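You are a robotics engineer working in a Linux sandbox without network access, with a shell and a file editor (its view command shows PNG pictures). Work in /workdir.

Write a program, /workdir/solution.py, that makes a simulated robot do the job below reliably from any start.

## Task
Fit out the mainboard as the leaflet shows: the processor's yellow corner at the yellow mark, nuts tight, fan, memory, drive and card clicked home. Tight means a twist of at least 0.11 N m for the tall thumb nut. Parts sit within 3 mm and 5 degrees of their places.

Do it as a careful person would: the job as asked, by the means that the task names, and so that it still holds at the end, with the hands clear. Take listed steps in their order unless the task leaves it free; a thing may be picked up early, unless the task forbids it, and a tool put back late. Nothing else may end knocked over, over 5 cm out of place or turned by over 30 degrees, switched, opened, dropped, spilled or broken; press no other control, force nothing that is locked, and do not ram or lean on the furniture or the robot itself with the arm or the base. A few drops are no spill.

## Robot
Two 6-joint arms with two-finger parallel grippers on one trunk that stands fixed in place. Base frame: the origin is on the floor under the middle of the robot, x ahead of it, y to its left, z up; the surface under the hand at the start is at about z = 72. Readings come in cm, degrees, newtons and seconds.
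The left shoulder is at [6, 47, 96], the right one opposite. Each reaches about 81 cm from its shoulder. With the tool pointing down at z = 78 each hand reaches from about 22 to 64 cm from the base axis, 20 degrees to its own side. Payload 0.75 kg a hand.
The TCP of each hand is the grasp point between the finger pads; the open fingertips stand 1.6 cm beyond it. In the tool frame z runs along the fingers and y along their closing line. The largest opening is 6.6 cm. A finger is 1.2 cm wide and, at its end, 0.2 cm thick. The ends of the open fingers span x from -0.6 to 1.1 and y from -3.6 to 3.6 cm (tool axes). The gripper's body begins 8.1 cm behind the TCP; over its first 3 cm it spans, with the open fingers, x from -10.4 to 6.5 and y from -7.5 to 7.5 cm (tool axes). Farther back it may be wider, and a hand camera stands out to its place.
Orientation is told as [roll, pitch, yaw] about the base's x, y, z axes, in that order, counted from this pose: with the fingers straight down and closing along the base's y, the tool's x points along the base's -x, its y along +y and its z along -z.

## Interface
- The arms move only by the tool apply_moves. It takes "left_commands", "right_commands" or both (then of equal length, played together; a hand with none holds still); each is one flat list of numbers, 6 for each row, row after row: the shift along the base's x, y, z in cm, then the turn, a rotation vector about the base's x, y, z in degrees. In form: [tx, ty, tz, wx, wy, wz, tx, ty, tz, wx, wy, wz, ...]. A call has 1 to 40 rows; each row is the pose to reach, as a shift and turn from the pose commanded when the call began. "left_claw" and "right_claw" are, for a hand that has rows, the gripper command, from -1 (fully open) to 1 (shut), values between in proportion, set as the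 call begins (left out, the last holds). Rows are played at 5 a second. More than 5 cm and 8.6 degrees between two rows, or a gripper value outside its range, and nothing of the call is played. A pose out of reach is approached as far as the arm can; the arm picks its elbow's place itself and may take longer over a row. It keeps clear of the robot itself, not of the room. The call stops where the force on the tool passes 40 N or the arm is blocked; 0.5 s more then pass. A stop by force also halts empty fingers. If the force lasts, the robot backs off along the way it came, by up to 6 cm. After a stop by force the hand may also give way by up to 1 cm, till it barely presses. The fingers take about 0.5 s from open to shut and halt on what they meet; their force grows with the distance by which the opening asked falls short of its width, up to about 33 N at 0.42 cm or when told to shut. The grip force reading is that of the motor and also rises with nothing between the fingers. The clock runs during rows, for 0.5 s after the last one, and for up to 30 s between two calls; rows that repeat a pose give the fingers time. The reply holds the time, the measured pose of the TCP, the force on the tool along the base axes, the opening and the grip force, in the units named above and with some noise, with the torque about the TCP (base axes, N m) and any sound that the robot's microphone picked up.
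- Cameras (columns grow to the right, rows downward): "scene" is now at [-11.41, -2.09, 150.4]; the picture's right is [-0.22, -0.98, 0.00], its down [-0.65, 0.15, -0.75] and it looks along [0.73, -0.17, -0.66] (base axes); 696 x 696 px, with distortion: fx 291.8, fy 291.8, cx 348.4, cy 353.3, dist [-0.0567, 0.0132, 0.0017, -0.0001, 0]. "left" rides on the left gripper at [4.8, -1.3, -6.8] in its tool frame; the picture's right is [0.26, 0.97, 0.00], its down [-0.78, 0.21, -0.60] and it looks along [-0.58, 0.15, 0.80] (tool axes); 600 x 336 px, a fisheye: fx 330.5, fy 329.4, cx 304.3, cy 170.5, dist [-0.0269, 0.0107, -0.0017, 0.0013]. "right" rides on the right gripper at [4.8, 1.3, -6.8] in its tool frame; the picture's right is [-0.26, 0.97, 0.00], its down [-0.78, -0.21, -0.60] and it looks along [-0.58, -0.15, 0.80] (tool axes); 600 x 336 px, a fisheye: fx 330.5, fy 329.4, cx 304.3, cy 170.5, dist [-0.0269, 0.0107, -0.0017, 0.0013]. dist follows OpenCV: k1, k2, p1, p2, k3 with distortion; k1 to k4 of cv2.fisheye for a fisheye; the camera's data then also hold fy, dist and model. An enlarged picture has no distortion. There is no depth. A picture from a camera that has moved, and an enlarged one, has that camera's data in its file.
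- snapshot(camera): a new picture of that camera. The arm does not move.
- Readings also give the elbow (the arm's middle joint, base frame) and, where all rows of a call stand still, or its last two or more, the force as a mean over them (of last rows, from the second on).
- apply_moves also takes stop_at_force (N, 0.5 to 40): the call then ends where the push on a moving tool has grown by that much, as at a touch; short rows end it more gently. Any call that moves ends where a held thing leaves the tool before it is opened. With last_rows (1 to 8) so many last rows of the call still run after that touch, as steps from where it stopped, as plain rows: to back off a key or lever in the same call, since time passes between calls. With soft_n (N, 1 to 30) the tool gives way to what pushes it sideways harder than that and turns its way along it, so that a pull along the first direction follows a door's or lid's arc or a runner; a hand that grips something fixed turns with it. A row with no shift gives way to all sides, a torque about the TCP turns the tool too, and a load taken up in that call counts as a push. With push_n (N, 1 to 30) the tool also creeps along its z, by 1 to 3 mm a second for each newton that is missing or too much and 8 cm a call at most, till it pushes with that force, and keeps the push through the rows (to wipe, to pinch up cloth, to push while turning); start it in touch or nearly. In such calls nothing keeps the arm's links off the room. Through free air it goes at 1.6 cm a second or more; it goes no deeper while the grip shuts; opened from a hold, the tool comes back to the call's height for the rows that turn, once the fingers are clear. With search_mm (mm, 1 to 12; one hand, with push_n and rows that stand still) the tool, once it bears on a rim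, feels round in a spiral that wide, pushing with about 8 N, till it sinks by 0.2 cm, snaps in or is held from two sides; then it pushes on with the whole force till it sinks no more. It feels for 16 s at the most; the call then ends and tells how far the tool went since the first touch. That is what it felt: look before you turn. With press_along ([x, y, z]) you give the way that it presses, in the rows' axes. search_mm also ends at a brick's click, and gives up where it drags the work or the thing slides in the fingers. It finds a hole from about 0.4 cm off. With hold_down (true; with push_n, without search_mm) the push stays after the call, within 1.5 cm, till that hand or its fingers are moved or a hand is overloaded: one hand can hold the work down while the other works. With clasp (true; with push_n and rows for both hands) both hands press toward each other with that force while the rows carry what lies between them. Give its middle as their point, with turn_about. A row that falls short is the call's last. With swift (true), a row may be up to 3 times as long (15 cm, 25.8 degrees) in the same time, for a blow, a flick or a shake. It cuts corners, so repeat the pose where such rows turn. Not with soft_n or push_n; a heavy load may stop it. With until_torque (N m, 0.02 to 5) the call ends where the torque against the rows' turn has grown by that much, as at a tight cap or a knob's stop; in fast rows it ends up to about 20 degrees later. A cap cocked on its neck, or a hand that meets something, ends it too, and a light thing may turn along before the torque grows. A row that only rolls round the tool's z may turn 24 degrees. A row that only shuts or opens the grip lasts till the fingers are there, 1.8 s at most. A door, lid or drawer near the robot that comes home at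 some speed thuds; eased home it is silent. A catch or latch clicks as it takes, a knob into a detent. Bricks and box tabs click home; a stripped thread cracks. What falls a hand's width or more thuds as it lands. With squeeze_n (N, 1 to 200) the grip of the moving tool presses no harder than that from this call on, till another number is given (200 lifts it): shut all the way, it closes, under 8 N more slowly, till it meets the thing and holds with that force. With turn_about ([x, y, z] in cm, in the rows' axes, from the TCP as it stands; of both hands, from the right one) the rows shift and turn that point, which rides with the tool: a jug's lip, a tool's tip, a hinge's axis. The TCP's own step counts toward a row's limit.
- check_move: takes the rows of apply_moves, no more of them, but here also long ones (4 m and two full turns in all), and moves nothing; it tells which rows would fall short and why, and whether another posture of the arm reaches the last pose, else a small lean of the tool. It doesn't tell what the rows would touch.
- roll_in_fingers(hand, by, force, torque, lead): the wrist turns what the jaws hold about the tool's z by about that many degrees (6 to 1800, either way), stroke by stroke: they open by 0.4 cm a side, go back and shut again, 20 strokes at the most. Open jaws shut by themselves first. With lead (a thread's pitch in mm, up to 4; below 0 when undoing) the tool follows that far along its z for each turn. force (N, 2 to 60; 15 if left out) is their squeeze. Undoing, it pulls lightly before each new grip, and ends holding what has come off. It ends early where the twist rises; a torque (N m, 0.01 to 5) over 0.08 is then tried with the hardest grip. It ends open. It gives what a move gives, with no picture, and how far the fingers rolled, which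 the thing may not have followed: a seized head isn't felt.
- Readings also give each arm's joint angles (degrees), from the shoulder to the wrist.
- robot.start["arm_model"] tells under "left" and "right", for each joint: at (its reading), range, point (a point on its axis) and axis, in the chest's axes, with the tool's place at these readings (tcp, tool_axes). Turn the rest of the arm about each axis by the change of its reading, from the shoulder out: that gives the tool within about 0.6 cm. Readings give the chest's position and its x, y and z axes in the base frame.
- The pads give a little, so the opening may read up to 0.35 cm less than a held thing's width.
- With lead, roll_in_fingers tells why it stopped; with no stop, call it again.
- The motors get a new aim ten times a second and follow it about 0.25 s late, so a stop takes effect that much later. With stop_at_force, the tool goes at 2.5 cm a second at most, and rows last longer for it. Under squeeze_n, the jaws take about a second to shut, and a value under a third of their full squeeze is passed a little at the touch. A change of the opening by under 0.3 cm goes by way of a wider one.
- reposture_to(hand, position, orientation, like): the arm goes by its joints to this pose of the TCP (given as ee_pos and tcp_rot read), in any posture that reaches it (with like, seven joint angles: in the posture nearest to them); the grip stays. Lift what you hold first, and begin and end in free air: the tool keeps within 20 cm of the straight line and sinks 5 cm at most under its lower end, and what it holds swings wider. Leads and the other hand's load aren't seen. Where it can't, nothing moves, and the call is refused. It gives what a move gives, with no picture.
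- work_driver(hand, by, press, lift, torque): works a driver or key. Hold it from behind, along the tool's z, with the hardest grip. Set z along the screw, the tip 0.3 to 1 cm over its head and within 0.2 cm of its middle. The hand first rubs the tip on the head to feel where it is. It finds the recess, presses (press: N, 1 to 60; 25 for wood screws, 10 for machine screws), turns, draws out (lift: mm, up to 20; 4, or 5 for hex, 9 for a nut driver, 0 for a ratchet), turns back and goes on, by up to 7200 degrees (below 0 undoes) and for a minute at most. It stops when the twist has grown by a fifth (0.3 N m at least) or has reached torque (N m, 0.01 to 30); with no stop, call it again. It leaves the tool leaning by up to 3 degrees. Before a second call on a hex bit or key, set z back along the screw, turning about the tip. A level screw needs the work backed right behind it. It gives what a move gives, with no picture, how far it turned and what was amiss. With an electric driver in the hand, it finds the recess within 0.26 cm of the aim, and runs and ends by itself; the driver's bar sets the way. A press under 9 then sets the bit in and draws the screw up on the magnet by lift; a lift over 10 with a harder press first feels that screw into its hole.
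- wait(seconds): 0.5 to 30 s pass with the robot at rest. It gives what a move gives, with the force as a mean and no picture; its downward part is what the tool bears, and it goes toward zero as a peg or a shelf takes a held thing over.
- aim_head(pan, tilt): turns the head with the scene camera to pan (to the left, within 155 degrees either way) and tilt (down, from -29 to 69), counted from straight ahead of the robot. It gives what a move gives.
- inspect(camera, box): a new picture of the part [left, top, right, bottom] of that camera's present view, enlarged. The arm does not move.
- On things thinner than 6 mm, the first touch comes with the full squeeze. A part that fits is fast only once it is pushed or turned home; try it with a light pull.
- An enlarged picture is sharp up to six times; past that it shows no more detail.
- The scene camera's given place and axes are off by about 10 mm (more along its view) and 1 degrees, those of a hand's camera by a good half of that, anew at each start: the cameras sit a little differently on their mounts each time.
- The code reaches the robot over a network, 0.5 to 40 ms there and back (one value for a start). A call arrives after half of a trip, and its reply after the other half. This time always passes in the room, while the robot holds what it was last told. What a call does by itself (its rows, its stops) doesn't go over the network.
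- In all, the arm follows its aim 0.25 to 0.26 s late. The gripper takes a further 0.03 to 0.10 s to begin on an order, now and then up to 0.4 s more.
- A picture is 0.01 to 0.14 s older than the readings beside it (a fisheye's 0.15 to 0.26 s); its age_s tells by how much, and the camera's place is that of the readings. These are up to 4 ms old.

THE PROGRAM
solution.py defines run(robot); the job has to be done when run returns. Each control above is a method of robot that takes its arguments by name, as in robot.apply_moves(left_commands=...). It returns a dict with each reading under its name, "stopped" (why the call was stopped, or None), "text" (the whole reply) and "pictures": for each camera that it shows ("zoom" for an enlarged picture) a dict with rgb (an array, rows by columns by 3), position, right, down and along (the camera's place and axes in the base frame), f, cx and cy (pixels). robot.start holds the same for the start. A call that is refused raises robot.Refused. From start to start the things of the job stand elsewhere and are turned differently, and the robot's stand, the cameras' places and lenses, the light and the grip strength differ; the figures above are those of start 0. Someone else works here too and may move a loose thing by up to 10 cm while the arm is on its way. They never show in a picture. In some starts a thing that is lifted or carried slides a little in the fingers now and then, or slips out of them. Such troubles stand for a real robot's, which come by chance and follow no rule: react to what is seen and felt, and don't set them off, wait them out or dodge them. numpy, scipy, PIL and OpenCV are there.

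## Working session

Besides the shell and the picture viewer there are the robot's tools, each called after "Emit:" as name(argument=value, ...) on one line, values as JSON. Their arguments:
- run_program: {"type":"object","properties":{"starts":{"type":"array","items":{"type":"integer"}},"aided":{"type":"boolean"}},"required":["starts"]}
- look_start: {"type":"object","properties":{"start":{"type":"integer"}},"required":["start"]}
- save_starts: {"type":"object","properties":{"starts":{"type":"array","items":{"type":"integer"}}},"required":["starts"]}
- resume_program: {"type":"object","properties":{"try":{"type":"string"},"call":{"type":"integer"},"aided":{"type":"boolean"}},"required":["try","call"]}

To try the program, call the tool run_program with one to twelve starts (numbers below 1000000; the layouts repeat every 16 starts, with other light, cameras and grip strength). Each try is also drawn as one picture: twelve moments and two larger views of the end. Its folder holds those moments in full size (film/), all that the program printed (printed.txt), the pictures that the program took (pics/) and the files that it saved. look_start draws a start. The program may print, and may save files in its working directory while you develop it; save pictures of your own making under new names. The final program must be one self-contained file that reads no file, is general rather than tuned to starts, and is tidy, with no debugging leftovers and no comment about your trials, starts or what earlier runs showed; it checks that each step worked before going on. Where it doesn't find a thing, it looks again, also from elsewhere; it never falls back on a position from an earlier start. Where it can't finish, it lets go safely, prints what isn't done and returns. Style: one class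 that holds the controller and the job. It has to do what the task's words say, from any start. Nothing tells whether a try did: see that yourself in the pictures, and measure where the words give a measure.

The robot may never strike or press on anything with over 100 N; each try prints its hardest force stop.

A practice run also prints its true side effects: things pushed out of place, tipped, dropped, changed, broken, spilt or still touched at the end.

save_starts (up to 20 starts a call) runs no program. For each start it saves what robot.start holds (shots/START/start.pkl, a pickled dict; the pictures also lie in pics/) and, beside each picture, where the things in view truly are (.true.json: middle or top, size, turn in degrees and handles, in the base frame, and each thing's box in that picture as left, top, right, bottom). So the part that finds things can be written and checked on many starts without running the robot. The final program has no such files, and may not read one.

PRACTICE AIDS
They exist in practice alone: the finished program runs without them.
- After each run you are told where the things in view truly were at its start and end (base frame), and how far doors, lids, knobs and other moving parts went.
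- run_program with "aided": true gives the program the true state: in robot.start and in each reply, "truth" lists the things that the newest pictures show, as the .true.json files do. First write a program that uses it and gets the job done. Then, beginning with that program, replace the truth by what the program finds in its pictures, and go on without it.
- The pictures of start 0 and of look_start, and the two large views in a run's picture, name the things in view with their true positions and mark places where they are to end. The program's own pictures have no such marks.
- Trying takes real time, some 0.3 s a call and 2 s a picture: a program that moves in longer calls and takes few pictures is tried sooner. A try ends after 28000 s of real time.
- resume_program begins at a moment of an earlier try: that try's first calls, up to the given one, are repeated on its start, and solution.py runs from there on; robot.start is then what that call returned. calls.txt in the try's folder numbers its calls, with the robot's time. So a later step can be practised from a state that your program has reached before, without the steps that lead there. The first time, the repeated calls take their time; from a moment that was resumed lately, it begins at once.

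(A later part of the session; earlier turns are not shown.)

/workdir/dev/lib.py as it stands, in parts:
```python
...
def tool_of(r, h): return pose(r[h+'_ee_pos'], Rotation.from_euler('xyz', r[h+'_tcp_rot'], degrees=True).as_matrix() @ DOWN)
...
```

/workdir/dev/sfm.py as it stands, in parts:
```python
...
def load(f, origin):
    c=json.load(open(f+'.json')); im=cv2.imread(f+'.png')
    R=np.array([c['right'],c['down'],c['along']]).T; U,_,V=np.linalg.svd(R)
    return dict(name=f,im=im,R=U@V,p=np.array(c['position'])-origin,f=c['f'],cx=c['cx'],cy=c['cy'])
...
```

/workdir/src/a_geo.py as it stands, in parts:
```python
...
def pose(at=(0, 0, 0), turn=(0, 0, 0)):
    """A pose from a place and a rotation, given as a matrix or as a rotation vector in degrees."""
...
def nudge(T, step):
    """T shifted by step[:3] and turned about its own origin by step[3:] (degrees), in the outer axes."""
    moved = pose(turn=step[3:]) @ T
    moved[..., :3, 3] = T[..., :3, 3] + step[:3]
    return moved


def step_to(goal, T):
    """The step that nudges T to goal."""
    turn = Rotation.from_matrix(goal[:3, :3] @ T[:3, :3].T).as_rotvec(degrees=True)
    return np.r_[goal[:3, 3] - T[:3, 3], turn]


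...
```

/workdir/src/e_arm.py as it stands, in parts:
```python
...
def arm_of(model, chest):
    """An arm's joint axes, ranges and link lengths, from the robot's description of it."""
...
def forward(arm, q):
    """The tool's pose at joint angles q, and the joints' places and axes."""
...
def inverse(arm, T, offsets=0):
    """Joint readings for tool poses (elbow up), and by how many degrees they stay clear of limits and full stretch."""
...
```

```bash
cd /workdir; grep -v "    follow" runs/029_start3/log.txt | cut -c1-220 | head -150
```

```text
[1 1s] took over [-0.01 -0.05  0.08  0.01 -0.17 -0.02]
[2 2s] took over [ 0.04  0.05 -0.07 -0.06  0.1   0.04]
[4 6s] board 0.27292687530905174
[7 6s] search processor [-3.  29.   1.2] 1 0.34
[7 6s] found [-3.33 19.03  2.23] [ 0.05 -0.2  -0.07]
[7 6s] search heatsink [-3.  29.   1.2] 1 0.41
[7 6s] found [ 5.52 39.31  1.22] [-13.22   6.98  58.43]
[7 6s] search nut [-3.  29.   1.2] 1 0.54
[7 6s] found [-7.27 40.14  0.  ] [-0.   -0.07  1.76]
[7 6s] search nut [-3.  29.   1.2] 1 0.36
[7 6s] found [-15.09  22.02   0.  ] [-0.06 -0.05  0.93]
[7 6s] search nut [-3.  29.   1.2] 1 0.46
[7 6s] found [-7.77 15.53  1.2 ] [-0.05  0.07  0.05]
[7 6s] search nut [-3.  29.   1.2] 1 0.46
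[7 6s] found [-8.69 28.93  1.2 ] [-0.13  0.06  0.37]
[7 6s] search fan [-3.  29.   1.2] 1 0.33
[7 6s] found [ 5.26 19.03  1.21] [ 0.07 -0.11  0.01]
[7 6s] search stick [ -3.  -29.    1.2] 1 0.36
[7 6s] found [-10.33 -23.49   1.2 ] [ -0.    -0.   -90.03]
[7 6s] search stick [ -3.  -29.    1.2] 1 0.34
[7 6s] found [ -5.3 -23.5   1.2] [ -0.    -0.   -90.06]
[7 6s] search drive [ -3.  -29.    1.2] 1 0.36
[7 6s] found [ -7.8  -35.02   1.2 ] [0.   0.   1.51]
[7 6s] search card [ -3.  -29.    1.2] 1 0.33
[7 6s] found [  4.24 -24.55   1.2 ] [0.   0.   0.15]
[10 35s] learn 0.74 1118 [ 0.41  0.37 -0.49  0.06  0.24 -0.37]
[11 35s] learn 0.85 4121 [-0.66 -2.24 -0.1  -2.29  1.36  0.72]
[13 41s] learn 0.88 5095 [-0.    0.04  0.06  0.08  0.06  0.06]
[17 52s] learn 0.62 1085 [-0.56  0.17  0.14 -0.69  0.11 -0.22]
[18 52s] learn 0.74 4783 [-0.3  -2.58  0.86 -0.81 -3.61 -5.5 ]
[20 58s] learn 0.75 5155 [ 0.05 -0.01 -0.08 -0.23 -0.11  0.05]
[20 58s] checkpoint processor
[20 58s] PLAN processor left 2.1 pitch 15 0 skew 0.0 True False
[22 66s] sight processor False [(np.float64(0.86), 0.2), (np.float64(0.86), 0.2)] 536 [-0.33 -0.13  0.11  0.3  -0.42  0.3 ]
[24 69s] sight processor False [(np.float64(0.66), 0.16), (np.float64(0.61), 0.16)] 854 [-0.07 -0.03  0.01  2.15 -2.98 -0.62]
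[25 71s] at grasp [ 0.01 -0.05 -0.05  0.02  0.02  0.18]
[26 72s] gap 3.19 23.5
[26 72s] MISHAP the fingers missed the processor
[27 73s] took over [ 0.01  0.01 -0.02 -0.01  0.01  0.02]
[30 77s] took over [-0.06 -0.03 -0.02 -0.2   0.04 -0.04]
[34 80s] PLAN processor left 2.3 pitch 10 0 skew 0.0 True False
[36 89s] sight processor False [(np.float64(0.83), 0.22), (np.float64(0.83), 0.22)] 507 [-0.34 -0.08  0.09  1.19  0.27  0.29]
[38 92s] sight processor False [(np.float64(0.63), 0.17), (np.float64(0.63), 0.18)] 789 [-0.05 -0.06  0.01  2.17 -1.92 -1.21]
[39 94s] at grasp [ 0.12 -0.02  0.07  0.14 -0.26 -0.08]
[40 95s] gap 3.41 23.1
[42 98s] sight processor False [(np.float64(0.7), 0.21), (np.float64(0.69), 0.21)] 690 [-0.03  0.05 -0.14 -3.51 -1.21 -0.65]
[44 102s] learn 0.7 3623 [-0.02  0.03  0.06 -0.14 -0.08 -0.13]
[44 102s] sight processor True [(np.float64(0.62), 0.14), (np.float64(0.63), 0.16)] 709 [ 0.04  0.02  0.03 -1.8   1.32  0.81]
[46 105s] learn 0.7 2044 [-0.    0.06  0.03  0.21  0.32  0.21]
[46 105s] sight processor True [(np.float64(0.68), 0.16), (np.float64(0.68), 0.18)] 686 [-0.03  0.01 -0.04  0.06 -1.03 -0.41]
[52 116s] settled [ 0.01  0.02  0.35 -0.21 -0.01 -0.17]
[52 116s] checkpoint lined
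[53 118s] MISHAP the fingers lost their hold
[54 118s] took over [-0.02  0.03 -0.51  0.07  0.55 -0.02]
[57 122s] took over [-0.04 -0.1   0.02  0.   -0.02 -0.04]
[61 128s] search processor [-3.   0.   1.2] 1 0.42
[61 128s] found [2.55 1.44 3.65] [-0.04 -0.63 -0.19]
[61 128s] PLAN processor right 2.0 pitch 15 0 skew 0.0 True False
[63 142s] learn 0.9 6196 [ 0.01  0.04  0.05 -0.25  0.21  0.22]
[63 142s] sight processor True [(np.float64(0.95), 0.44), (np.float64(0.95), 0.44)] 503 [ 0.02 -0.01 -0.07  0.01  0.03  0.06]
[65 146s] learn 0.81 3015 [ 0.05 -0.01 -0.06 -0.04 -0.12  0.04]
[65 146s] sight processor True [(np.float64(0.92), 0.39), (np.float64(0.92), 0.4)] 730 [-0.   -0.   -0.05 -0.86  0.09 -0.01]
[68 151s] at grasp [-0.   -0.04  0.04 -0.09  0.14  0.03]
[69 153s] gap 3.64 23.3
[71 155s] learn 0.88 4169 [-0.04 -0.02  0.   -0.05 -0.01 -0.04]
[71 155s] sight processor True [(np.float64(0.89), 0.27), (np.float64(0.89), 0.27)] 767 [-0.   -0.05  0.04 -0.19 -0.45 -0.07]
[73 158s] learn 0.89 6944 [ 0.02  0.1  -0.01  0.29 -0.08  0.08]
[73 158s] sight processor True [(np.float64(0.91), 0.34), (np.float64(0.91), 0.34)] 765 [ 0.    0.    0.02  0.59 -0.36 -0.  ]
[75 160s] learn 0.85 2230 [-0.08 -0.12  0.03 -0.32  0.24 -0.07]
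[75 160s] sight processor True [(np.float64(0.89), 0.29), (np.float64(0.89), 0.29)] 767 [-0.   -0.   -0.01 -0.29  0.28 -0.03]
[76 163s] settled [ 0.   -0.02 -0.01 -0.08  0.1   0.05]
[76 163s] checkpoint lined
[77 165s] down 1 [-0.01 -0.06  0.09  0.03  0.    0.13] [-10.1, -11.7, 4.3]
[79 166s] learn 0.86 4773 [ 0.04  0.03 -0.01 -0.06 -0.09 -0.01]
[79 166s] sight processor True [(np.float64(0.94), 0.36), (np.float64(0.94), 0.36)] 688 [ 0.    0.    0.03 -0.36 -0.62  0.16]
[79 166s] sits [-0.04  0.03 -0.05 -0.36 -0.54  0.06]
[83 171s] learn 0.81 2760 [-0.01 -0.02 -0.01  0.2   0.04 -0.03]
[83 171s] sight processor True [(np.float64(0.93), 0.4), (np.float64(0.93), 0.4)] 695 [-0.   -0.   -0.05 -0.72 -0.13  0.08]
[83 171s] sits [-0.03  0.04 -0.06 -0.99 -0.67  0.14]
[83 171s] checkpoint heatsink
[83 171s] PLAN heatsink left 1.6 pitch -15 0 skew 0.0 True False
[86 184s] sight heatsink False [(np.float64(0.73), 0.27), (np.float64(0.73), 0.27)] 752 [-0.58 -0.01 -0.24  0.37  0.37 -0.03]
[88 187s] sight heatsink False [(np.float64(0.75), 0.3), (np.float64(0.75), 0.3)] 1316 [-0.03  0.01  0.06  0.56  0.3  -0.02]
[89 190s] at grasp [ 0.02 -0.06  0.05 -0.03 -0.12 -0.01]
[90 191s] gap 5.56 23.4
[92 193s] sight heatsink False [(np.float64(0.68), 0.22), (np.float64(0.68), 0.24)] 1241 [ 0.01 -0.04  0.02 -0.38 -0.54  0.42]
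[95 203s] learn 0.76 3577 [ 0.01  0.07 -0.01 -0.13 -0.06  0.01]
[95 203s] sight heatsink True [(np.float64(0.72), 0.24), (np.float64(0.72), 0.23)] 1069 [-0.02  0.06  0.02  0.43  0.33 -0.35]
[97 206s] learn 0.75 3258 [ 0.07  0.08 -0.04  0.37  0.08  0.22]
[97 206s] sight heatsink True [(np.float64(0.7), 0.27), (np.float64(0.7), 0.27)] 1218 [ 0.01 -0.03  0.02 -0.77 -0.14  0.09]
[100 212s] settled [-0.02 -0.02 -0.17 -0.03  0.07  0.  ]
[100 212s] checkpoint lined
[101 214s] down 1 [ 0.03  0.06 -0.01  0.18  0.16  0.  ] [-7.6, 9.3, 4.8]
[103 215s] learn 0.7 4437 [-0.02 -0.04 -0.    0.05  0.03 -0.19]
[103 215s] sight heatsink True [(np.float64(0.65), 0.21), (np.float64(0.65), 0.21)] 1038 [-0.01 -0.06 -0.02 -0.02 -0.07 -0.17]
[103 215s] sits [-0.02 -0.06  0.04 -0.11 -0.16 -0.  ]
[107 220s] learn 0.81 4386 [-0.09  0.08 -0.06 -0.05  0.23 -0.05]
[107 220s] sight heatsink True [(np.float64(0.72), 0.26), (np.float64(0.72), 0.26)] 1268 [ 0.05  0.07 -0.1   0.41  0.53  0.31]
[107 220s] sits [ 0.05  0.02 -0.04  0.28  0.28  0.24]
[107 220s] checkpoint nut
[107 220s] PLAN nut left 0.9 pitch 10 0 skew 0.0 True False
[109 227s] learn 0.73 1499 [-0.18 -0.1   0.03 -0.03 -0.11 -0.16]
[109 227s] sight nut True [(np.float64(0.66), 0.16), (np.float64(0.66), 0.16)] 214 [ 0.03  0.01 -0.22 -0.31  0.24 -0.02]
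[111 230s] sight nut False [(np.float64(0.59), 0.07), (np.float64(0.59), 0.07)] 337 [-0.04 -0.    0.2   0.37 -0.13  1.48]
[111 230s] MISHAP the nut isn't where it was
[112 231s] took over [-0.   -0.   -0.04 -0.01  0.05  0.01]
[114 234s] took over [ 0.21 -0.35  0.03 -0.17  0.02  0.23]
[118 238s] PLAN nut left 0.9 pitch 10 0 skew 0.0 True False
[120 246s] learn 0.75 1485 [-0.01 -0.02  0.01  0.01 -0.   -0.07]
[120 246s] sight nut True [(np.float64(0.68), 0.17), (np.float64(0.68), 0.17)] 211 [ 0.04  0.03 -0.17  0.24 -0.17 -0.16]
[122 249s] sight nut False [(np.float64(0.59), 0.07), (np.float64(0.59), 0.07)] 328 [-0.05 -0.    0.11 -0.1  -0.    0.18]
[122 249s] MISHAP the nut isn't where it was
[123 250s] took over [-0.    0.01 -0.04 -0.01  0.03  0.01]
[125 253s] took over [ 0.1  -0.37  0.02 -0.18  0.04  0.12]
[129 257s] PLAN nut left 0.9 pitch 10 0 skew 0.0 True False
[131 266s] learn 0.73 1473 [-0.02 -0.01 -0.02  0.07 -0.02 -0.01]
[131 266s] sight nut True [(np.float64(0.72), 0.17), (np.float64(0.72), 0.18)] 220 [ 0.06 -0.02 -0.11 -0.46 -0.62 -0.42]
[133 268s] sight nut False [(np.float64(0.6), 0.08), (np.float64(0.59), 0.08)] 342 [-0.03  0.05  0.08  0.5   0.55  0.79]
[133 268s] MISHAP the nut isn't where it was
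[134 270s] took over [ 0.01  0.03 -0.08 -0.06  0.13  0.16]
[136 272s] took over [ 0.03 -0.25  0.06 -0.09 -0.01  0.04]
[140 276s] PLAN nut left 0.9 pitch 10 0 skew 0.0 True False
[142 286s] learn 0.74 1500 [-0.02 -0.03  0.   -0.02  0.03 -0.07]
[142 286s] sight nut True [(np.float64(0.72), 0.19), (np.float64(0.78), 0.17)] 211 [ 0.04  0.03 -0.22  0.11 -0.03 -0.12]
[144 288s] sight nut False [(np.float64(0.61), 0.08), (np.float64(0.58), 0.08)] 340 [-0.13  0.08  0.21  0.24  0.24  0.57]
[144 288s] MISHAP the nut isn't where it was
[145 289s] took over [-0.02 -0.02  0.01  0.05 -0.08 -0.05]
[147 292s] took over [ 0.21 -0.35  0.02 -0.17  0.02  0.33]
[151 296s] PLAN nut left 0.9 pitch 10 0 skew 0.0 True False
[153 305s] learn 0.73 1493 [-0.03 -0.02  0.03 -0.04 -0.02 -0.09]
[153 305s] sight nut True [(np.float64(0.64), 0.16), (np.float64(0.56), 0.1)] 212 [ 0.05  0.   -0.19 -0.31 -0.22  0.26]
[155 308s] sight nut False [(np.float64(0.59), 0.07), (np.float64(0.58), 0.07)] 349 [-0.03  0.01  0.18  0.33  0.11  0.33]
[155 308s] MISHAP the nut isn't where it was
[156 309s] took over [ 0.01  0.03 -0.04 -0.06 -0.11 -0.06]
[158 312s] took over [ 0.09 -0.29  0.02 -0.09  0.06  0.1 ]
[162 316s] PLAN nut left 0.9 pitch 10 0 skew 0.0 True False
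[164 325s] learn 0.74 1458 [ 0.    0.   -0.02  0.07 -0.09 -0.04]
[164 325s] sight nut True [(np.float64(0.74), 0.18), (np.float64(0.72), 0.17)] 217 [ 0.07  0.01 -0.14 -0.07 -0.74 -0.16]
[166 327s] sight nut False [(np.float64(0.58), 0.07), (np.float64(0.51), 0.06)] 324 [-0.04  0.07  0.1   0.21  0.9   0.49]
[166 327s] MISHAP the nut isn't where it was
[167 328s] took over [ 0.03 -0.02  0.02 -0.12 -0.07  0.2 ]
[169 331s] took over [ 0.13 -0.3   0.01 -0.18 -0.02  0.24]
[173 335s] PLAN nut left 0.9 pitch 10 0 skew 0.0 True False
[175 345s] learn 0.73 1509 [-0.03  0.01 -0.02  0.05  0.06 -0.03]
[175 345s] sight nut True [(np.float64(0.72), 0.16), (np.float64(0.72), 0.16)] 213 [ 0.04 -0.01 -0.18 -0.39 -0.03  0.35]
[177 347s] sight nut False [(np.float64(0.6), 0.07), (np.float64(0.6), 0.07)] 339 [ 0.01 -0.01  0.14  0.27  0.07  1.37]
[177 347s] MISHAP the nut isn't where it was
[178 349s] took over [ 0.04 -0.03  0.07 -0.11 -0.09  0.11]
[180 352s] took over [ 0.05 -0.36  0.07 -0.08 -0.01  0.06]
[184 356s] PLAN nut left 0.9 pitch 10 0 skew 0.0 True False
```

```bash
cd /workdir; cat tools/mont.py; d=runs/029_start3; python tools/mont.py view/m.png 3 600 $d/ov_0022.jpg $d/ov_0024.jpg $d/ov_0042.jpg $d/ov_0046.jpg $d/ov_0065.jpg $d/ov_0075.jpg; python tools/mont.py view/m2.png 3 600 $d/ov_0088.jpg $d/ov_0097.jpg $d/ov_0107.jpg $d/ov_0109.jpg $d/ov_0111.jpg $d/ov_0133.jpg; grep -n "follow" $d/log.txt | sed -n 1,40p | cut -c1-240
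```

```text
import sys, cv2, numpy as np
# usage: mont.py out cols size files...
out, cols, size = sys.argv[1], int(sys.argv[2]), int(sys.argv[3])
ims=[]
for f in sys.argv[4:]:
    im=cv2.imread(f)
    s=size/max(im.shape[:2]); im=cv2.resize(im,None,fx=s,fy=s,interpolation=cv2.INTER_AREA)
    lab=f.replace('runs/','').replace('/pics','').replace('.png','')[-30:]
    cv2.putText(im,lab,(3,14),cv2.FONT_HERSHEY_SIMPLEX,0.45,(0,255,255),1,cv2.LINE_AA)
    ims.append(im)
H=max(i.shape[0] for i in ims); W=max(i.shape[1] for i in ims)
ims=[np.pad(i,((0,H-i.shape[0]),(0,W-i.shape[1]),(0,0))) for i in ims]
while len(ims)%cols: ims.append(ims[0]*0)
cv2.imwrite(out,np.vstack([np.hstack(ims[i:i+cols]) for i in range(0,len(ims),cols)]))
26:[9 35s]     follow 0 19 miss [-0.16  0.01 -0.42] dq [ 0.05  0.37  0.15  0.23 -0.07 -0.07] [ 1.  1. -1.  1. -1. -1.] lag [-0.97 -0.07 -0.16  0.03  1.17  0.3   4.46]
29:[12 41s]     follow 0 15 miss [ 0.03 -0.09  0.06] dq [-0.05  0.03 -0.17 -0.06  0.33 -0.07] [ 1.  1. -1. -1.  1.  1.] lag [-0.96 -0.04 -0.12 -0.14  1.17  0.3   4.38]
31:[16 52s]     follow 0 22 miss [-0.18  0.   -0.41] dq [ 0.22  0.33  0.19 -0.19 -0.14  0.1 ] [ 1.  1. -1. -1. -1.  1.] lag [-0.95 -0.08  0.1   0.08  1.18  0.3   4.36]
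34:[19 58s]     follow 0 16 miss [-0.03 -0.04 -0.13] dq [ 0.08  0.05  0.16 -0.07 -0.26  0.19] [-1.  1. -1. -1.  1. -1.] lag [-1.02 -0.1   0.13  0.2   1.17  0.31  4.46]
38:[21 66s]     follow 0 29 miss [ 0.14 -0.29  0.45] dq [ 0.13 -0.46 -0.21  0.23  0.05  0.16] [-1. -1.  1.  1. -1.  1.] lag [-0.71  0.04 -0.08  0.17  1.06  0.32  4.36]
40:[23 69s]     follow 1 3 miss [-0.01  0.1  -0.11] dq [-0.05  0.14 -0.03 -0.26  0.07  0.31] [ 1.  1.  1.  1. -1. -1.] lag [-0.79  0.02 -0.03  0.15  0.99  0.32  4.33]
42:[25 71s]     follow 1 2 miss [-0.01  0.05  0.05] dq [-0.07 -0.12  0.1   0.08  0.04 -0.31] [ 1.  1.  1. -1. -1.  1.] lag [-0.74 -0.02  0.02  0.13  1.01  0.32  4.35]
47:[29 76s]     follow 1 4 miss [-0.02  0.06 -0.17] dq [-0.09  0.18  0.14  0.28 -0.26 -0.52] [ 0. -1. -1. -1.  1.  1.] lag [-0.84 -0.06  0.02  0.2   1.08  0.33  4.25]
50:[35 89s]     follow 0 15 miss [-0.02 -0.29  0.06] dq [ 0.3   0.22 -0.59 -0.08  0.48  0.4 ] [ 1.  1. -1.  1. -1.  1.] lag [-0.97  0.24 -0.04 -0.02  1.07  0.3   4.28]
52:[37 92s]     follow 1 3 miss [-0.08  0.12 -0.01] dq [-0.01 -0.21  0.47 -0.04 -0.41 -0.18] [ 1.  1.  1. -1. -1.  1.] lag [-0.87  0.03  0.05  0.13  1.09  0.26  4.32]
54:[39 94s]     follow 1 2 miss [-0.13  0.02 -0.07] dq [-0.04  0.02  0.17  0.5  -0.08 -0.34] [ 1.  1. -1. -1. -1.  1.] lag [-0.88 -0.03 -0.09  0.16  1.08  0.29  4.4 ]
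57:[41 98s]     follow 1 4 miss [-0.01 -0.01 -0.01] dq [-0.02 -0.01  0.05  0.13 -0.1  -0.49] [ 0. -1. -1. -1.  1.  1.] lag [-0.88 -0.04 -0.06  0.19  1.08  0.29  4.35]
59:[43 102s]     follow 0 13 miss [0.13 0.15 0.04] dq [-0.17 -0.25  0.42 -0.03 -0.21  0.02] [-1.  1.  1.  1. -1. -1.] lag [-0.81 -0.1  -0.04  0.19  1.09  0.28  4.36]
62:[45 105s]     follow 1 2 miss [-0.01  0.13 -0.07] dq [-0.13  0.1  -0.07  0.16  0.3   0.06] [ 1.  1. -1. -1.  1.  1.] lag [-0.85 -0.1  -0.12  0.19  1.09  0.28  4.41]
65:[47 108s]     follow 1 1 miss [0.08 0.02 0.34] dq [-0.08 -0.34  0.02  0.02  0.2  -0.09] [-1.   1.  -1.   1.   1.   0.5] lag [-0.68 -0.12 -0.12  0.08  1.11  0.28  4.31]
66:[48 110s]     follow 1 1 miss [-0.06  0.19 -0.43] dq [-0.03  0.51 -0.22 -0.1   0.29  0.04] [ 0.8  1.  -0.2 -0.2 -1.   0.9] lag [-0.78 -0.05 -0.12  0.09  1.1   0.27  4.32]
67:[49 111s]     follow 1 2 miss [-0.11  0.16 -0.5 ] dq [ 0.    0.15  0.65 -0.03 -0.43  0.03] [ 0.3 -1.  -0.5  0.9  1.   0. ] lag [-0.92 -0.08 -0.12  0.16  1.25  0.27  4.47]
68:[50 113s]     follow 1 1 miss [-0.1   0.08 -0.19] dq [ 0.1   0.25 -0.15 -0.2   0.27  0.21] [ 0.   1.  -1.   0.4 -1.  -0.7] lag [-0.99 -0.11 -0.12  0.11  1.23  0.28  4.43]
69:[51 114s]     follow 1 2 miss [ 0.04 -0.07  0.16] dq [ 0.08  0.14 -0.6  -0.22  0.41  0.2 ] [-1. -1. -1.  1.  1. -1.] lag [-0.96 -0.06 -0.07  0.08  1.19  0.28  4.37]
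70:[52 116s]     follow 1 2 miss [-0.01 -0.02 -0.35] dq [ 0.07  0.58 -0.51 -0.14  0.08  0.27] [-0.8  1.   1.   1.  -1.  -1. ] lag [-1.1  -0.02 -0.04  0.11  1.13  0.27  4.35]
75:[56 121s]     follow 1 4 miss [-0.02  0.02 -0.24] dq [-0.01  0.52 -0.58  0.04  0.36 -0.22] [ 0.  -1.  -1.  -0.4  1.   1. ] lag [-1.23  0.01 -0.05  0.09  1.17  0.27  4.35]
80:[62 142s]     follow 0 22 miss [ 0.03 -0.03  0.12] dq [-0.12 -0.14  0.06  0.25  0.05 -0.35] [ 1.  1. -1.  1. -1.  1.] lag [-0.86 -0.05 -0.23 -0.19  1.19  0.3   4.33]
83:[64 146s]     follow 1 3 miss [ 0.12 -0.09 -0.16] dq [-0.09  0.19 -0.07 -0.18 -0.12 -0.22] [ 0.8  1.  -1.   0.2 -1.  -1. ] lag [-1.   -0.   -0.23 -0.12  1.17  0.3   4.27]
86:[66 148s]     follow 1 2 miss [ 0.06 -0.13 -0.09] dq [-0.08  0.07  0.   -0.19  0.07 -0.08] [ 1.  1. -1. -1.  1.  1.] lag [-1.02 -0.   -0.09 -0.14  1.17  0.3   4.38]
87:[67 150s]     follow 1 1 miss [-0.03  0.04 -0.4 ] dq [ 0.03  0.47 -0.1   0.09 -0.3  -0.18] [ 0.8 -1.  -0.2  0.9  1.   1. ] lag [-1.27 -0.04 -0.1  -0.07  1.44  0.3   4.46]
88:[68 151s]     follow 1 1 miss [ 0.01  0.05 -0.04] dq [ 0.04  0.    0.09 -0.03 -0.27  0.04] [-0.4  1.   1.   0.  -1.   0. ] lag [-1.28 -0.04 -0.11 -0.01  1.42  0.32  4.45]
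91:[70 155s]     follow 1 4 miss [0.14 0.05 0.28] dq [ 0.01 -0.28  0.   -0.26 -0.15  0.07] [ 0. -1. -1. -1.  1.  1.] lag [-1.17 -0.01 -0.    0.02  1.35  0.31  4.44]
94:[72 158s]     follow 0 1 miss [-0.07  0.11  0.04] dq [ 0.09 -0.06  0.08  0.15 -0.16 -0.17] [-1.   1.  -0.5  1.   1.  -1. ] lag [-1.17 -0.03 -0.03  0.04  1.35  0.31  4.4 ]
97:[74 160s]     follow 1 2 miss [-0.07  0.05  0.03] dq [ 0.06 -0.08  0.13  0.09 -0.1   0.25] [-0.5  1.  -1.  -1.  -0.8  0.6] lag [-1.16 -0.05 -0.05  0.05  1.36  0.31  4.37]
100:[76 163s]     follow 1 1 miss [-0.    0.02  0.01] dq [ 0.02 -0.09  0.16 -0.01 -0.21  0.03] [-0.7  1.   1.   0.1 -1.  -1. ] lag [-1.14 -0.06 -0.05  0.09  1.36  0.31  4.39]
107:[82 171s]     follow 1 2 miss [0.04 0.06 0.05] dq [ 0.03 -0.06  0.04 -0.02 -0.21  0.42] [-0.1 -1.  -1.  -1.   1.   1. ] lag [-1.13 -0.06 -0.08  0.14  1.35  0.3   4.33]
113:[85 184s]     follow 0 22 miss [-0.13  0.1   0.06] dq [-0.1  -0.33  0.47 -0.03 -0.22 -0.28] [ 1.  1. -1.  1. -1.  1.] lag [-1.   -0.26  0.    0.18  1.19  0.28  4.42]
115:[87 187s]     follow 1 4 miss [ 0.05 -0.05  0.11] dq [ 0.06  0.03 -0.3  -0.04  0.41  0.07] [ 1.  1.  1.  1. -1.  1.] lag [-0.99 -0.14  0.01 -0.01  1.2   0.3   4.25]
117:[89 190s]     follow 1 4 miss [-0.03  0.06 -0.05] dq [-0.06  0.09 -0.03 -0.03  0.07 -0.02] [ 1.   1.   1.   0.1 -1.   1. ] lag [-1.04 -0.13  0.01 -0.03  1.19  0.3   4.21]
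120:[91 193s]     follow 1 4 miss [0.15 0.   0.13] dq [ 0.02 -0.15 -0.1  -0.13 -0.07  0.09] [ 0. -1. -1. -1.  1.  1.] lag [-0.97 -0.14  0.06 -0.01  1.14  0.3   4.26]
122:[94 203s]     follow 0 37 miss [ 0.03 -0.28  0.05] dq [ 0.09  0.21 -0.44  0.23 -0.2  -0.16] [ 1.  1. -1.  1. -1. -1.] lag [-1.16  0.09 -0.07  0.16  1.12  0.28  3.93]
125:[96 206s]     follow 1 2 miss [ 0.03  0.07 -0.27] dq [-0.02  0.17  0.19 -0.1  -0.32  0.02] [-1.  -1.   1.   0.6 -1.  -1. ] lag [-1.31  0.02 -0.07  0.3   1.22  0.28  3.8 ]
128:[98 209s]     follow 1 1 miss [-0.02  0.13  0.08] dq [-0.1  -0.26  0.34  0.11  0.05 -0.19] [ 1.  1. -1. -1.  1.  1.] lag [-1.22 -0.07 -0.09  0.24  1.28  0.33  3.81]
129:[99 210s]     follow 1 1 miss [-0.01  0.06  0.01] dq [-0.02 -0.16  0.3  -0.03 -0.14 -0.16] [ 1. -1. -1. -1.  1.  1.] lag [-1.18 -0.12 -0.06  0.25  1.27  0.33  3.8 ]
130:[100 212s]     follow 1 1 miss [0.02 0.02 0.17] dq [-0.01 -0.18  0.01 -0.09  0.13  0.05] [ 0.2  1.  -0.4  1.  -1.  -0.2] lag [-1.12 -0.13 -0.03  0.22  1.31  0.35  3.8 ]
```

View /workdir/view/m.png

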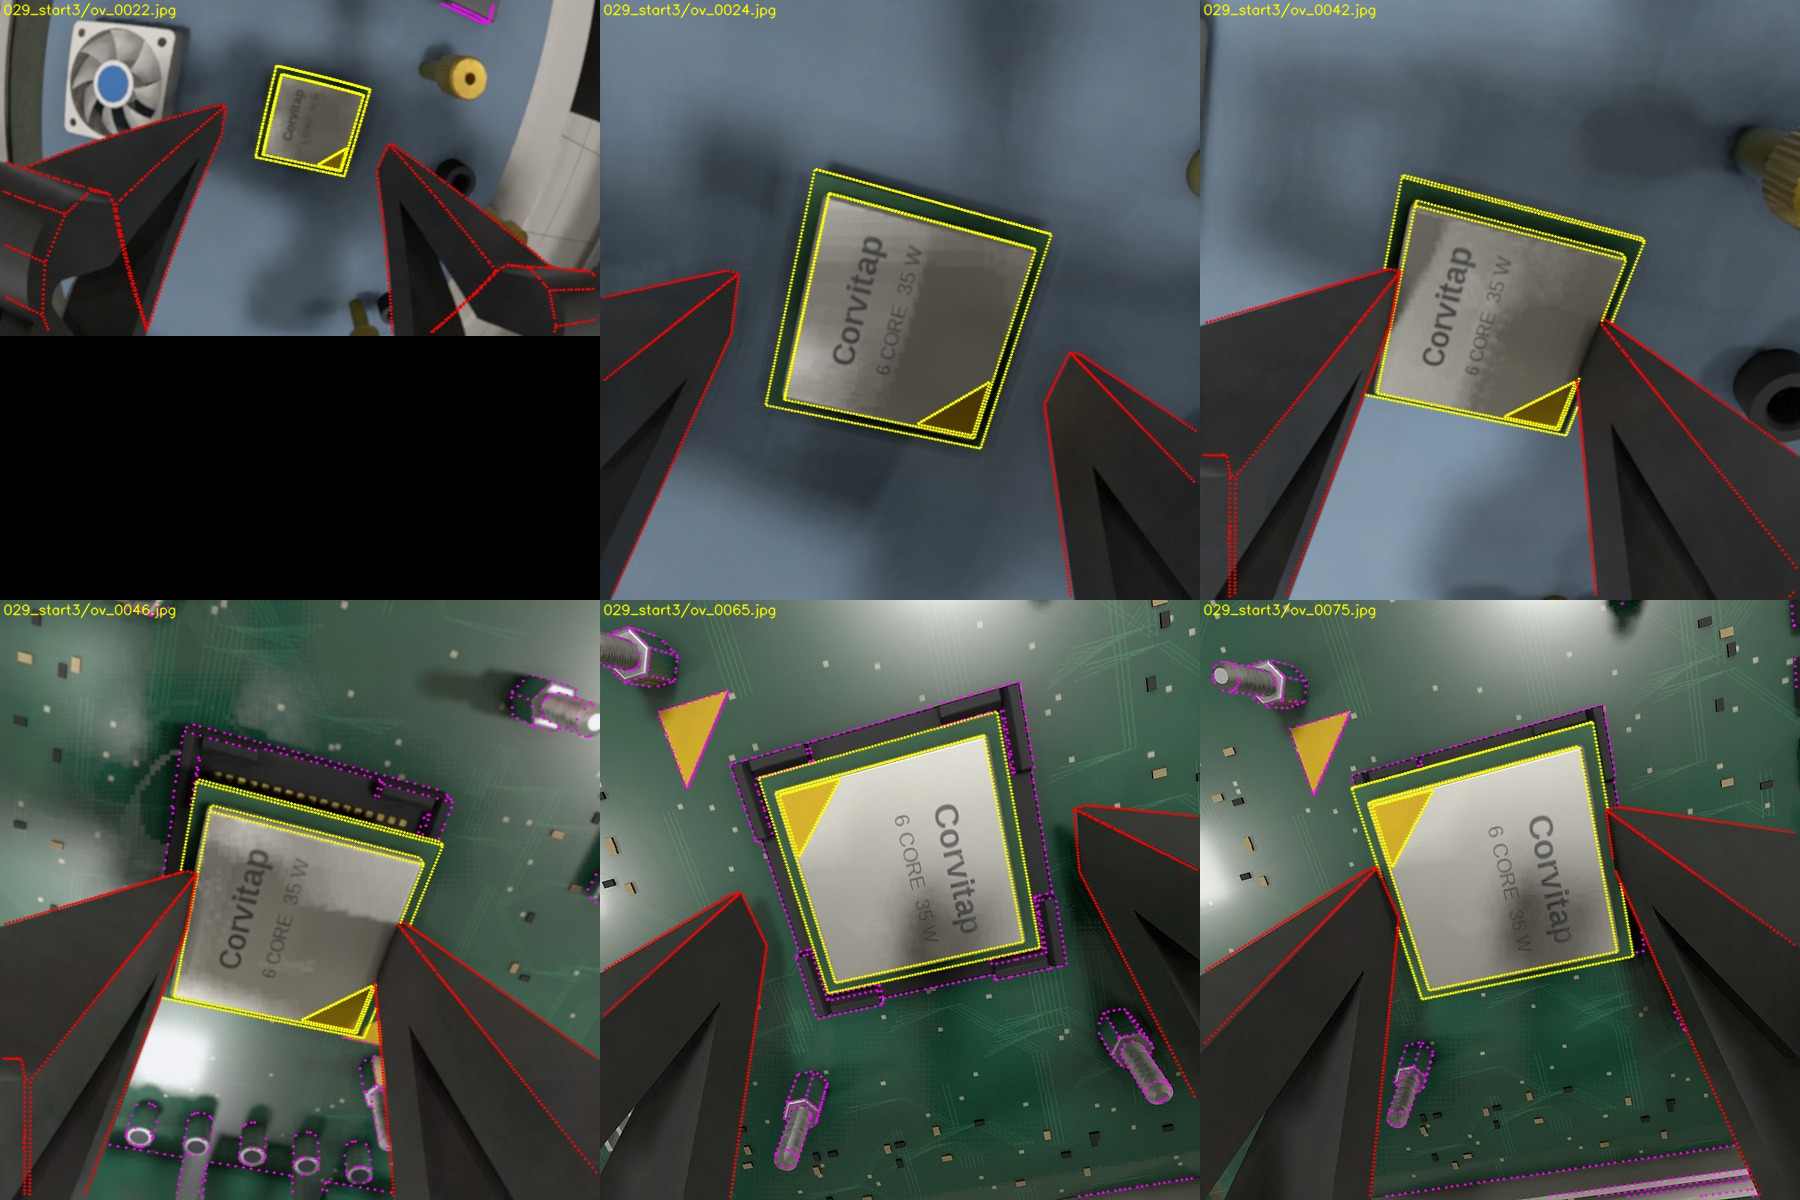

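View /workdir/view/m2.png

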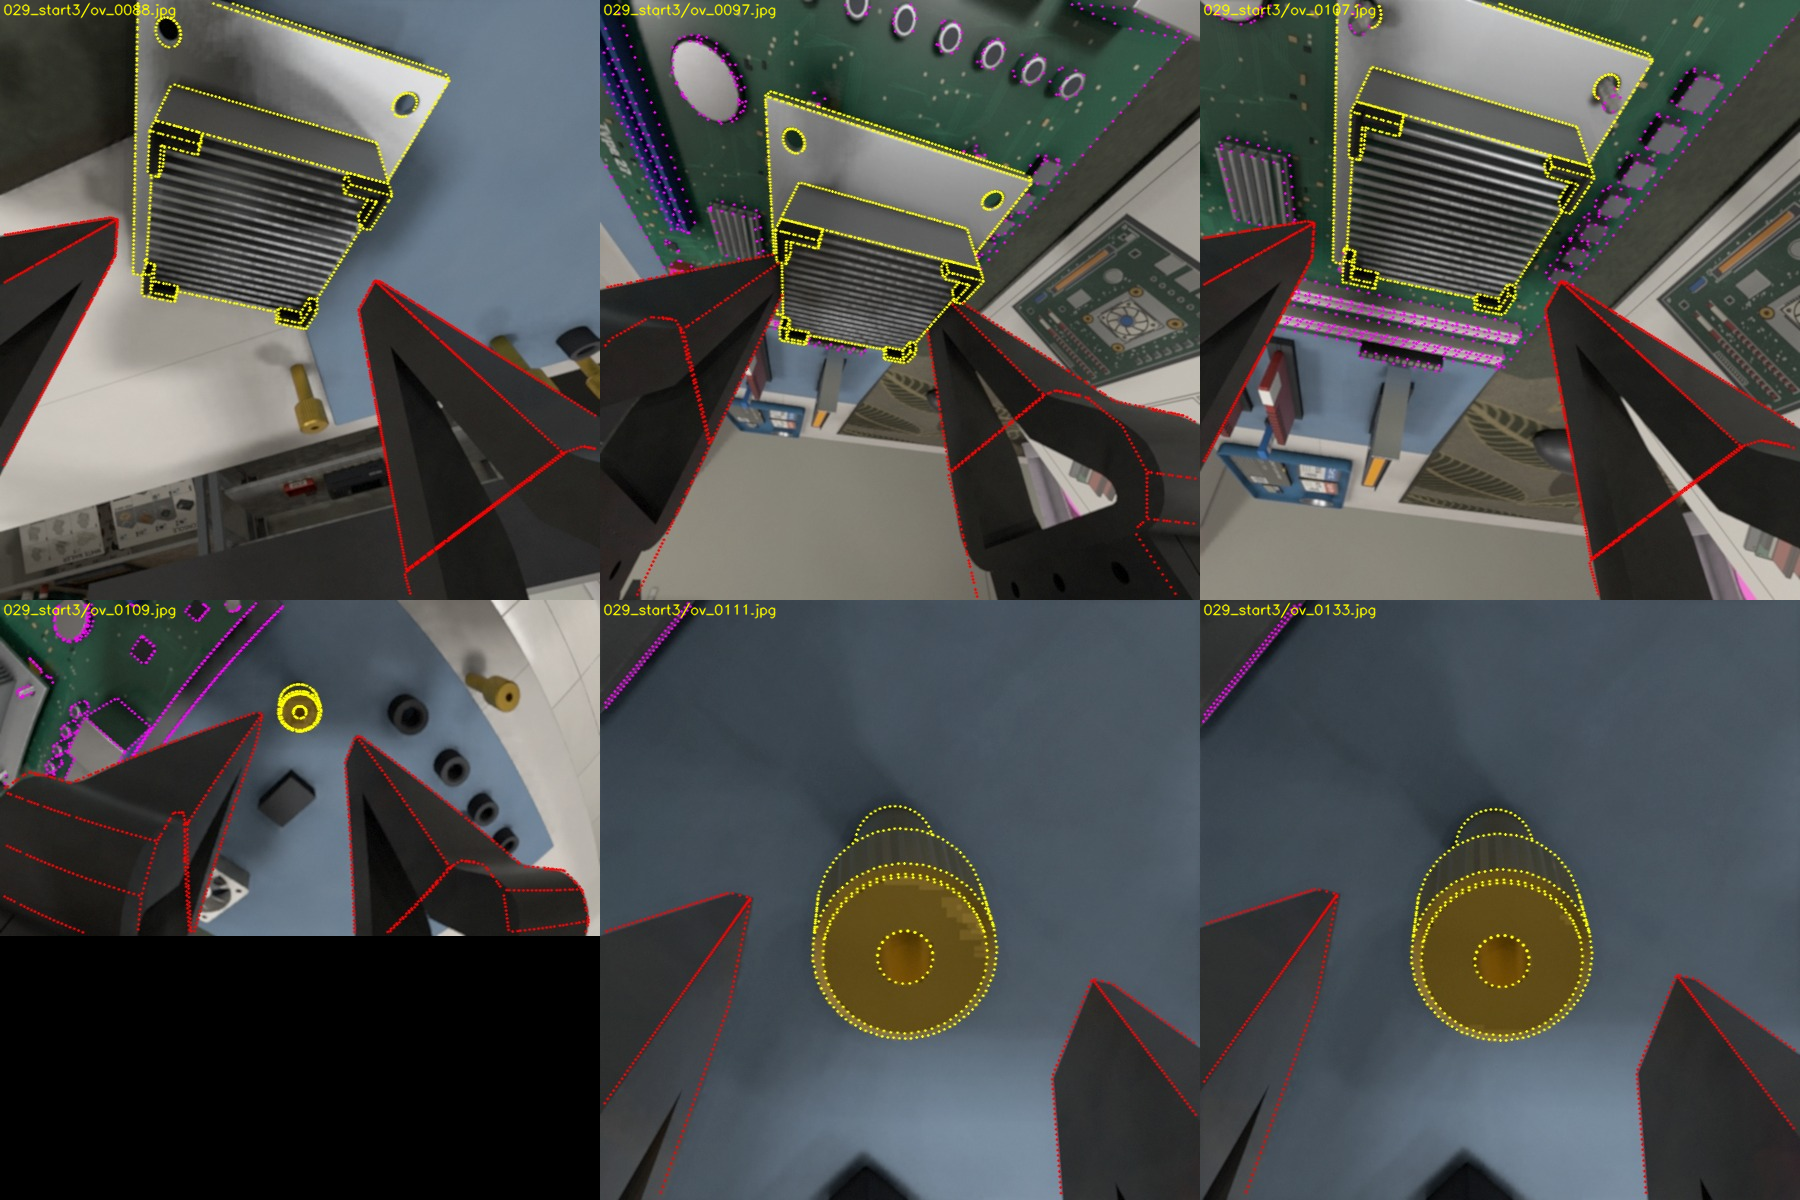

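```bash
cd /workdir; cat > dev/t30.py <<'E'
exec(open('/workdir/dev/harness.py').read())
run,a,b=sys.argv[1],int(sys.argv[2]),int(sys.argv[3])
L=pickle.load(open(glob.glob(f'/workdir/runs/{run}*/log.pkl')[0],'rb'))
S=pickle.load(open('/workdir/shots/3/start.pkl','rb')); chest=pose(S['chest position'],np.transpose(S['chest axes']))
A={h:arm_of(S['arm_model'][h],chest) for h in ('left','right')}; aim={}
for n,(name,k,r) in enumerate(L,1):
    if name=='reposture_to': aim[k['hand']]=pose(k['position'],Rotation.from_euler('xyz',k['orientation'],degrees=True).as_matrix()@DOWN)
    if name=='apply_moves':
        for h in aim:
            if h+'_commands' in k:
                P=[nudge(aim[h],x) for x in np.reshape(k[h+'_commands'],(-1,6))]; aim[h]=P[-1]
                if a<=n<=b:
                    Q=inverse(A[h],np.array(P))[0]; q=inverse(A[h],tool_of(r,h))[0]; j=np.array(r[h+'_joint angles'])[JOINTS]
                    print(n,h,len(P),'first',Q[0],'lastlead',Q[-2],'q',q,'q-joints',q-j, 'lead-q',Q[-2]-q, r[h+'_ee_pos'])
E
python dev/t30.py 029 41 57 | cut -c1-330; sed -n 1,5p runs/029_start3/calls.txt; python - <<'E'
import pickle
L=pickle.load(open('/workdir/runs/029_start3/log.pkl','rb')); print(L[52][2]['text']); print(L[47][2]['text'])
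E
```

```text
41 left 8 first [ 45.21  29.18 107.46   2.81  32.29 129.79] lastlead [ 45.21  25.7  106.74   2.4   35.9  130.3 ] q [ 45.22  28.1  107.36   2.64  35.6  129.64] q-joints [ 0.02  0.   -0.04 -0.06 -0.    0.14] lead-q [-0.01 -2.4  -0.62 -0.24  0.3   0.66] [36.29, 15.72, 78.56]
43 left 17 first [ 45.34  22.91 106.34   2.25  39.03 130.27] lastlead [ 52.23  61.02  39.08   2.99  72.28 136.75] q [ 52.23  61.19  39.58   2.94  72.19 136.87] q-joints [ 0.03 -0.01  0.08 -0.06 -0.01  0.07] lead-q [-0.   -0.18 -0.5   0.05  0.09 -0.12] [42.64, -1.88, 79.84]
45 left 6 first [ 52.36  60.84  38.87   2.9   72.46 137.1 ] lastlead [ 53.33  62.33  37.74   0.68  72.57 137.36] q [ 53.06  62.78  38.38   0.92  72.58 137.2 ] q-joints [-0.04 -0.02  0.08  0.02 -0.02 -0.  ] lead-q [ 0.27 -0.45 -0.64 -0.23 -0.02  0.16] [42.42, -1.95, 78.78]
47 left 5 first [ 52.95  62.37  37.67   0.86  72.87 137.32] lastlead [ 52.68  64.11  35.11   1.66  74.28 137.37] q [ 52.71  64.17  35.84   1.72  74.19 137.16] q-joints [ 0.01  0.07 -0.16  0.02  0.09  0.06] lead-q [-0.03 -0.06 -0.73 -0.06  0.09  0.21] [42.59, -2.01, 78.64]
48 left 5 first [ 52.87  63.97  35.33   1.61  74.   137.35] lastlead [ 52.95  64.32  35.31   1.59  73.81 137.44] q [ 52.76  65.03  35.6    1.6   74.29 137.29] q-joints [-0.04  0.13 -0.2  -0.    0.19  0.09] lead-q [ 0.19 -0.71 -0.28 -0.01 -0.48  0.15] [42.47, -1.86, 77.86]
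49 left 6 first [ 52.85  62.52  35.09   1.54  74.46 137.34] lastlead [ 52.88  61.47  35.03   1.64  74.97 137.35] q [ 52.79  64.12  36.19   1.66  74.38 137.32] q-joints [-0.01 -0.08  0.09 -0.04 -0.02  0.02] lead-q [ 0.09 -2.66 -1.16 -0.02  0.59  0.02] [42.42, -1.88, 78.49]
50 left 5 first [ 52.85  63.81  35.51   1.58  74.28 137.25] lastlead [ 52.86  64.2   35.13   1.63  73.89 137.18] q [ 52.89  64.76  35.66   1.5   74.27 137.45] q-joints [-0.01  0.06 -0.14 -0.1   0.07  0.05] lead-q [-0.03 -0.56 -0.53  0.13 -0.38 -0.28] [42.42, -1.97, 78.1]
51 left 6 first [ 52.82  61.91  34.95   1.45  74.48 137.34] lastlead [ 52.72  61.12  34.82   1.64  75.01 137.18] q [ 52.87  64.11  34.95   1.47  75.22 137.49] q-joints [-0.03  0.01 -0.05 -0.03  0.12  0.09] lead-q [-0.15 -3.   -0.12  0.17 -0.2  -0.32] [42.55, -2.1, 79.16]
52 left 6 first [ 52.81  63.7   34.84   1.49  75.01 137.32] lastlead [ 52.73  64.11  35.71   1.72  73.79 137.08] q [ 52.86  65.09  35.31   1.56  74.08 137.52] q-joints [-0.04  0.19 -0.29 -0.04  0.28  0.12] lead-q [-0.13 -0.99  0.4   0.17 -0.29 -0.44] [42.5, -2.06, 77.95]
53 left 5 first [ 52.8   63.63  35.23   1.61  73.92 137.29] lastlead [ 52.73  63.8   35.96   1.76  73.11 136.97] q [ 52.85  64.72  36.82   1.66  72.59 137.17] q-joints [ 0.05 -0.08  0.12 -0.04 -0.11  0.07] lead-q [-0.12 -0.93 -0.86  0.1   0.51 -0.2 ] [42.46, -2.04, 77.57]
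1 1.2 s reposture_to
2 1.9 s reposture_to
3 5.6 s apply_moves
4 5.6 s snapshot
5 9.8 s inspect
time_s: 117.7
left_ee_pos: [42.46, -2.04, 77.57]
left_tcp_rot: [-2.8, 5.4, 84.6]
left_force: [-10.7, 12.5, -0.7]
left_mean force: [2.16, -3.55, 1.61]
left_wrist_torque: [-0.32, -0.33, 0.07]
left_finger_gap: 3.19
left_grip_force: 23.5
left_joint angles: [52.8, 64.8, 0.0, 36.7, 1.7, 72.7, 137.1]
left_elbow: [23.96, 23.44, 103.42]
right_ee_pos: [24.07, -47.8, 99.89]
right_tcp_rot: [-0.5, 3.1, 0.8]
right_force: [0.3, -0.2, 0.0]
right_mean force: [0.34, -0.07, 0.04]
right_wrist_torque: [0.0, 0.01, -0.01]
right_finger_gap: 6.6
right_grip_force: 0.0
right_joint angles: [-1.8, -31.1, 0.0, 130.6, -0.7, 83.7, -2.6]
right_elbow: [-4.37, -46.57, 124.74]
left joints allow a turn about the tool's z of: [310.0, -30.0]
chest position: [0.0, -0.01, 96.01]
chest axes: [[1.0, 0.0, -0.0001], [0.0, 1.0, 0.0001], [0.0001, -0.0001, 1.0]]
head pan, tilt: [3.5, 51.8]
time_s: 109.5
left_ee_pos: [42.47, -1.86, 77.86]
left_tcp_rot: [-2.3, 4.8, 84.8]
left_force: [-7.1, 9.8, -1.2]
left_wrist_torque: [-0.32, -0.19, 0.01]
left_finger_gap: 3.19
left_grip_force: 23.2
left_joint angles: [52.8, 64.9, 0.0, 35.8, 1.6, 74.1, 137.2]
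left_elbow: [23.99, 23.29, 103.47]
right_ee_pos: [24.07, -47.8, 99.88]
right_tcp_rot: [-0.5, 3.2, 0.8]
right_force: [0.6, -0.5, -1.0]
right_wrist_torque: [0.03, 0.01, -0.01]
right_finger_gap: 6.6
right_grip_force: 0.1
right_joint angles: [-1.8, -31.1, 0.0, 130.6, -0.7, 83.7, -2.6]
right_elbow: [-4.37, -46.57, 124.74]
left joints allow a turn about the tool's z of: [310.0, -30.0]
chest position: [-0.01, 0.0, 96.01]
chest axes: [[1.0, 0.0, 0.0], [0.0, 1.0, 0.0], [0.0, 0.0, 1.0]]
head pan, tilt: [3.5, 51.8]Traceback (most recent call last):
  File "/workdir/dev/t30.py", line 14, in <module>
    print(n,h,len(P),'first',Q[0],'lastlead',Q[-2],'q',q,'q-joints',q-j, 'lead-q',Q[-2]-q, r[h+'_ee_pos'])
                                             ~^^^^
IndexError: index -2 is out of bounds for axis 0 with size 1
```

```bash
cd /workdir; cat > dev/t31.py <<'E'
exec(open('/workdir/dev/harness.py').read())
L=pickle.load(open(glob.glob(f'/workdir/runs/029*/log.pkl')[0],'rb'))
S=pickle.load(open('/workdir/shots/3/start.pkl','rb')); chest=pose(S['chest position'],np.transpose(S['chest axes']))
A={h:arm_of(S['arm_model'][h],chest) for h in ('left','right')}
np.set_printoptions(precision=3)
for h in A:
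    E=[];Q=[];T=[]
    for name,k,r in L:
        if h+'_joint angles' in r:
            j=np.array(r[h+'_joint angles'])[JOINTS]; E.append(step_to(tool_of(r,h),forward(A[h],j)[0])); Q.append(j); T.append(np.r_[r[h+'_ee_pos'],r[h+'_tcp_rot']])
    E=np.array(E); print(h,E.mean(0),E.std(0)); 
    if h=='right': print('at rest',np.array(Q)[-60:].std(0),np.array(T)[-60:].std(0)); print(np.array(Q)[-8:],np.array(T)[-8:])
E
python dev/t31.py
```

```text
left [-0.001  0.004 -0.013  0.018 -0.015  0.045] [0.025 0.023 0.028 0.052 0.054 0.044]
right [ 0.032  0.001 -0.011 -0.007 -0.041 -0.041] [0.019 0.016 0.02  0.045 0.054 0.056]
at rest [0.169 0.171 0.097 0.129 0.084 0.131] [0.031 0.02  0.037 0.144 0.136 0.053]
[[ -1.9 -31.6 130.6  -0.6  83.5  -2.7]
 [ -2.  -31.4 130.6  -0.6  83.5  -2.7]
 [ -1.9 -31.3 130.6  -0.6  83.5  -2.7]
 [ -1.9 -31.3 130.6  -0.6  83.5  -2.7]
 [ -1.9 -31.3 130.6  -0.6  83.5  -2.7]
 [ -1.9 -31.3 130.6  -0.6  83.5  -2.7]
 [ -2.  -31.6 130.7  -0.6  83.5  -2.8]
 [ -1.7 -31.4 130.6  -0.6  83.5  -2.6]] [[ 24.09 -47.84 100.03  -0.5    2.6    0.8 ]
 [ 24.1  -47.85  99.98  -0.5    2.7    0.8 ]
 [ 24.13 -47.82  99.93  -0.5    2.8    0.8 ]
 [ 24.13 -47.82  99.92  -0.5    2.8    0.8 ]
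 [ 24.13 -47.82  99.92  -0.5    2.8    0.8 ]
 [ 24.14 -47.82  99.91  -0.5    2.8    0.8 ]
 [ 24.08 -47.83 100.01  -0.5    2.5    0.8 ]
 [ 24.1  -47.75  99.96  -0.5    2.7    0.9 ]]
```

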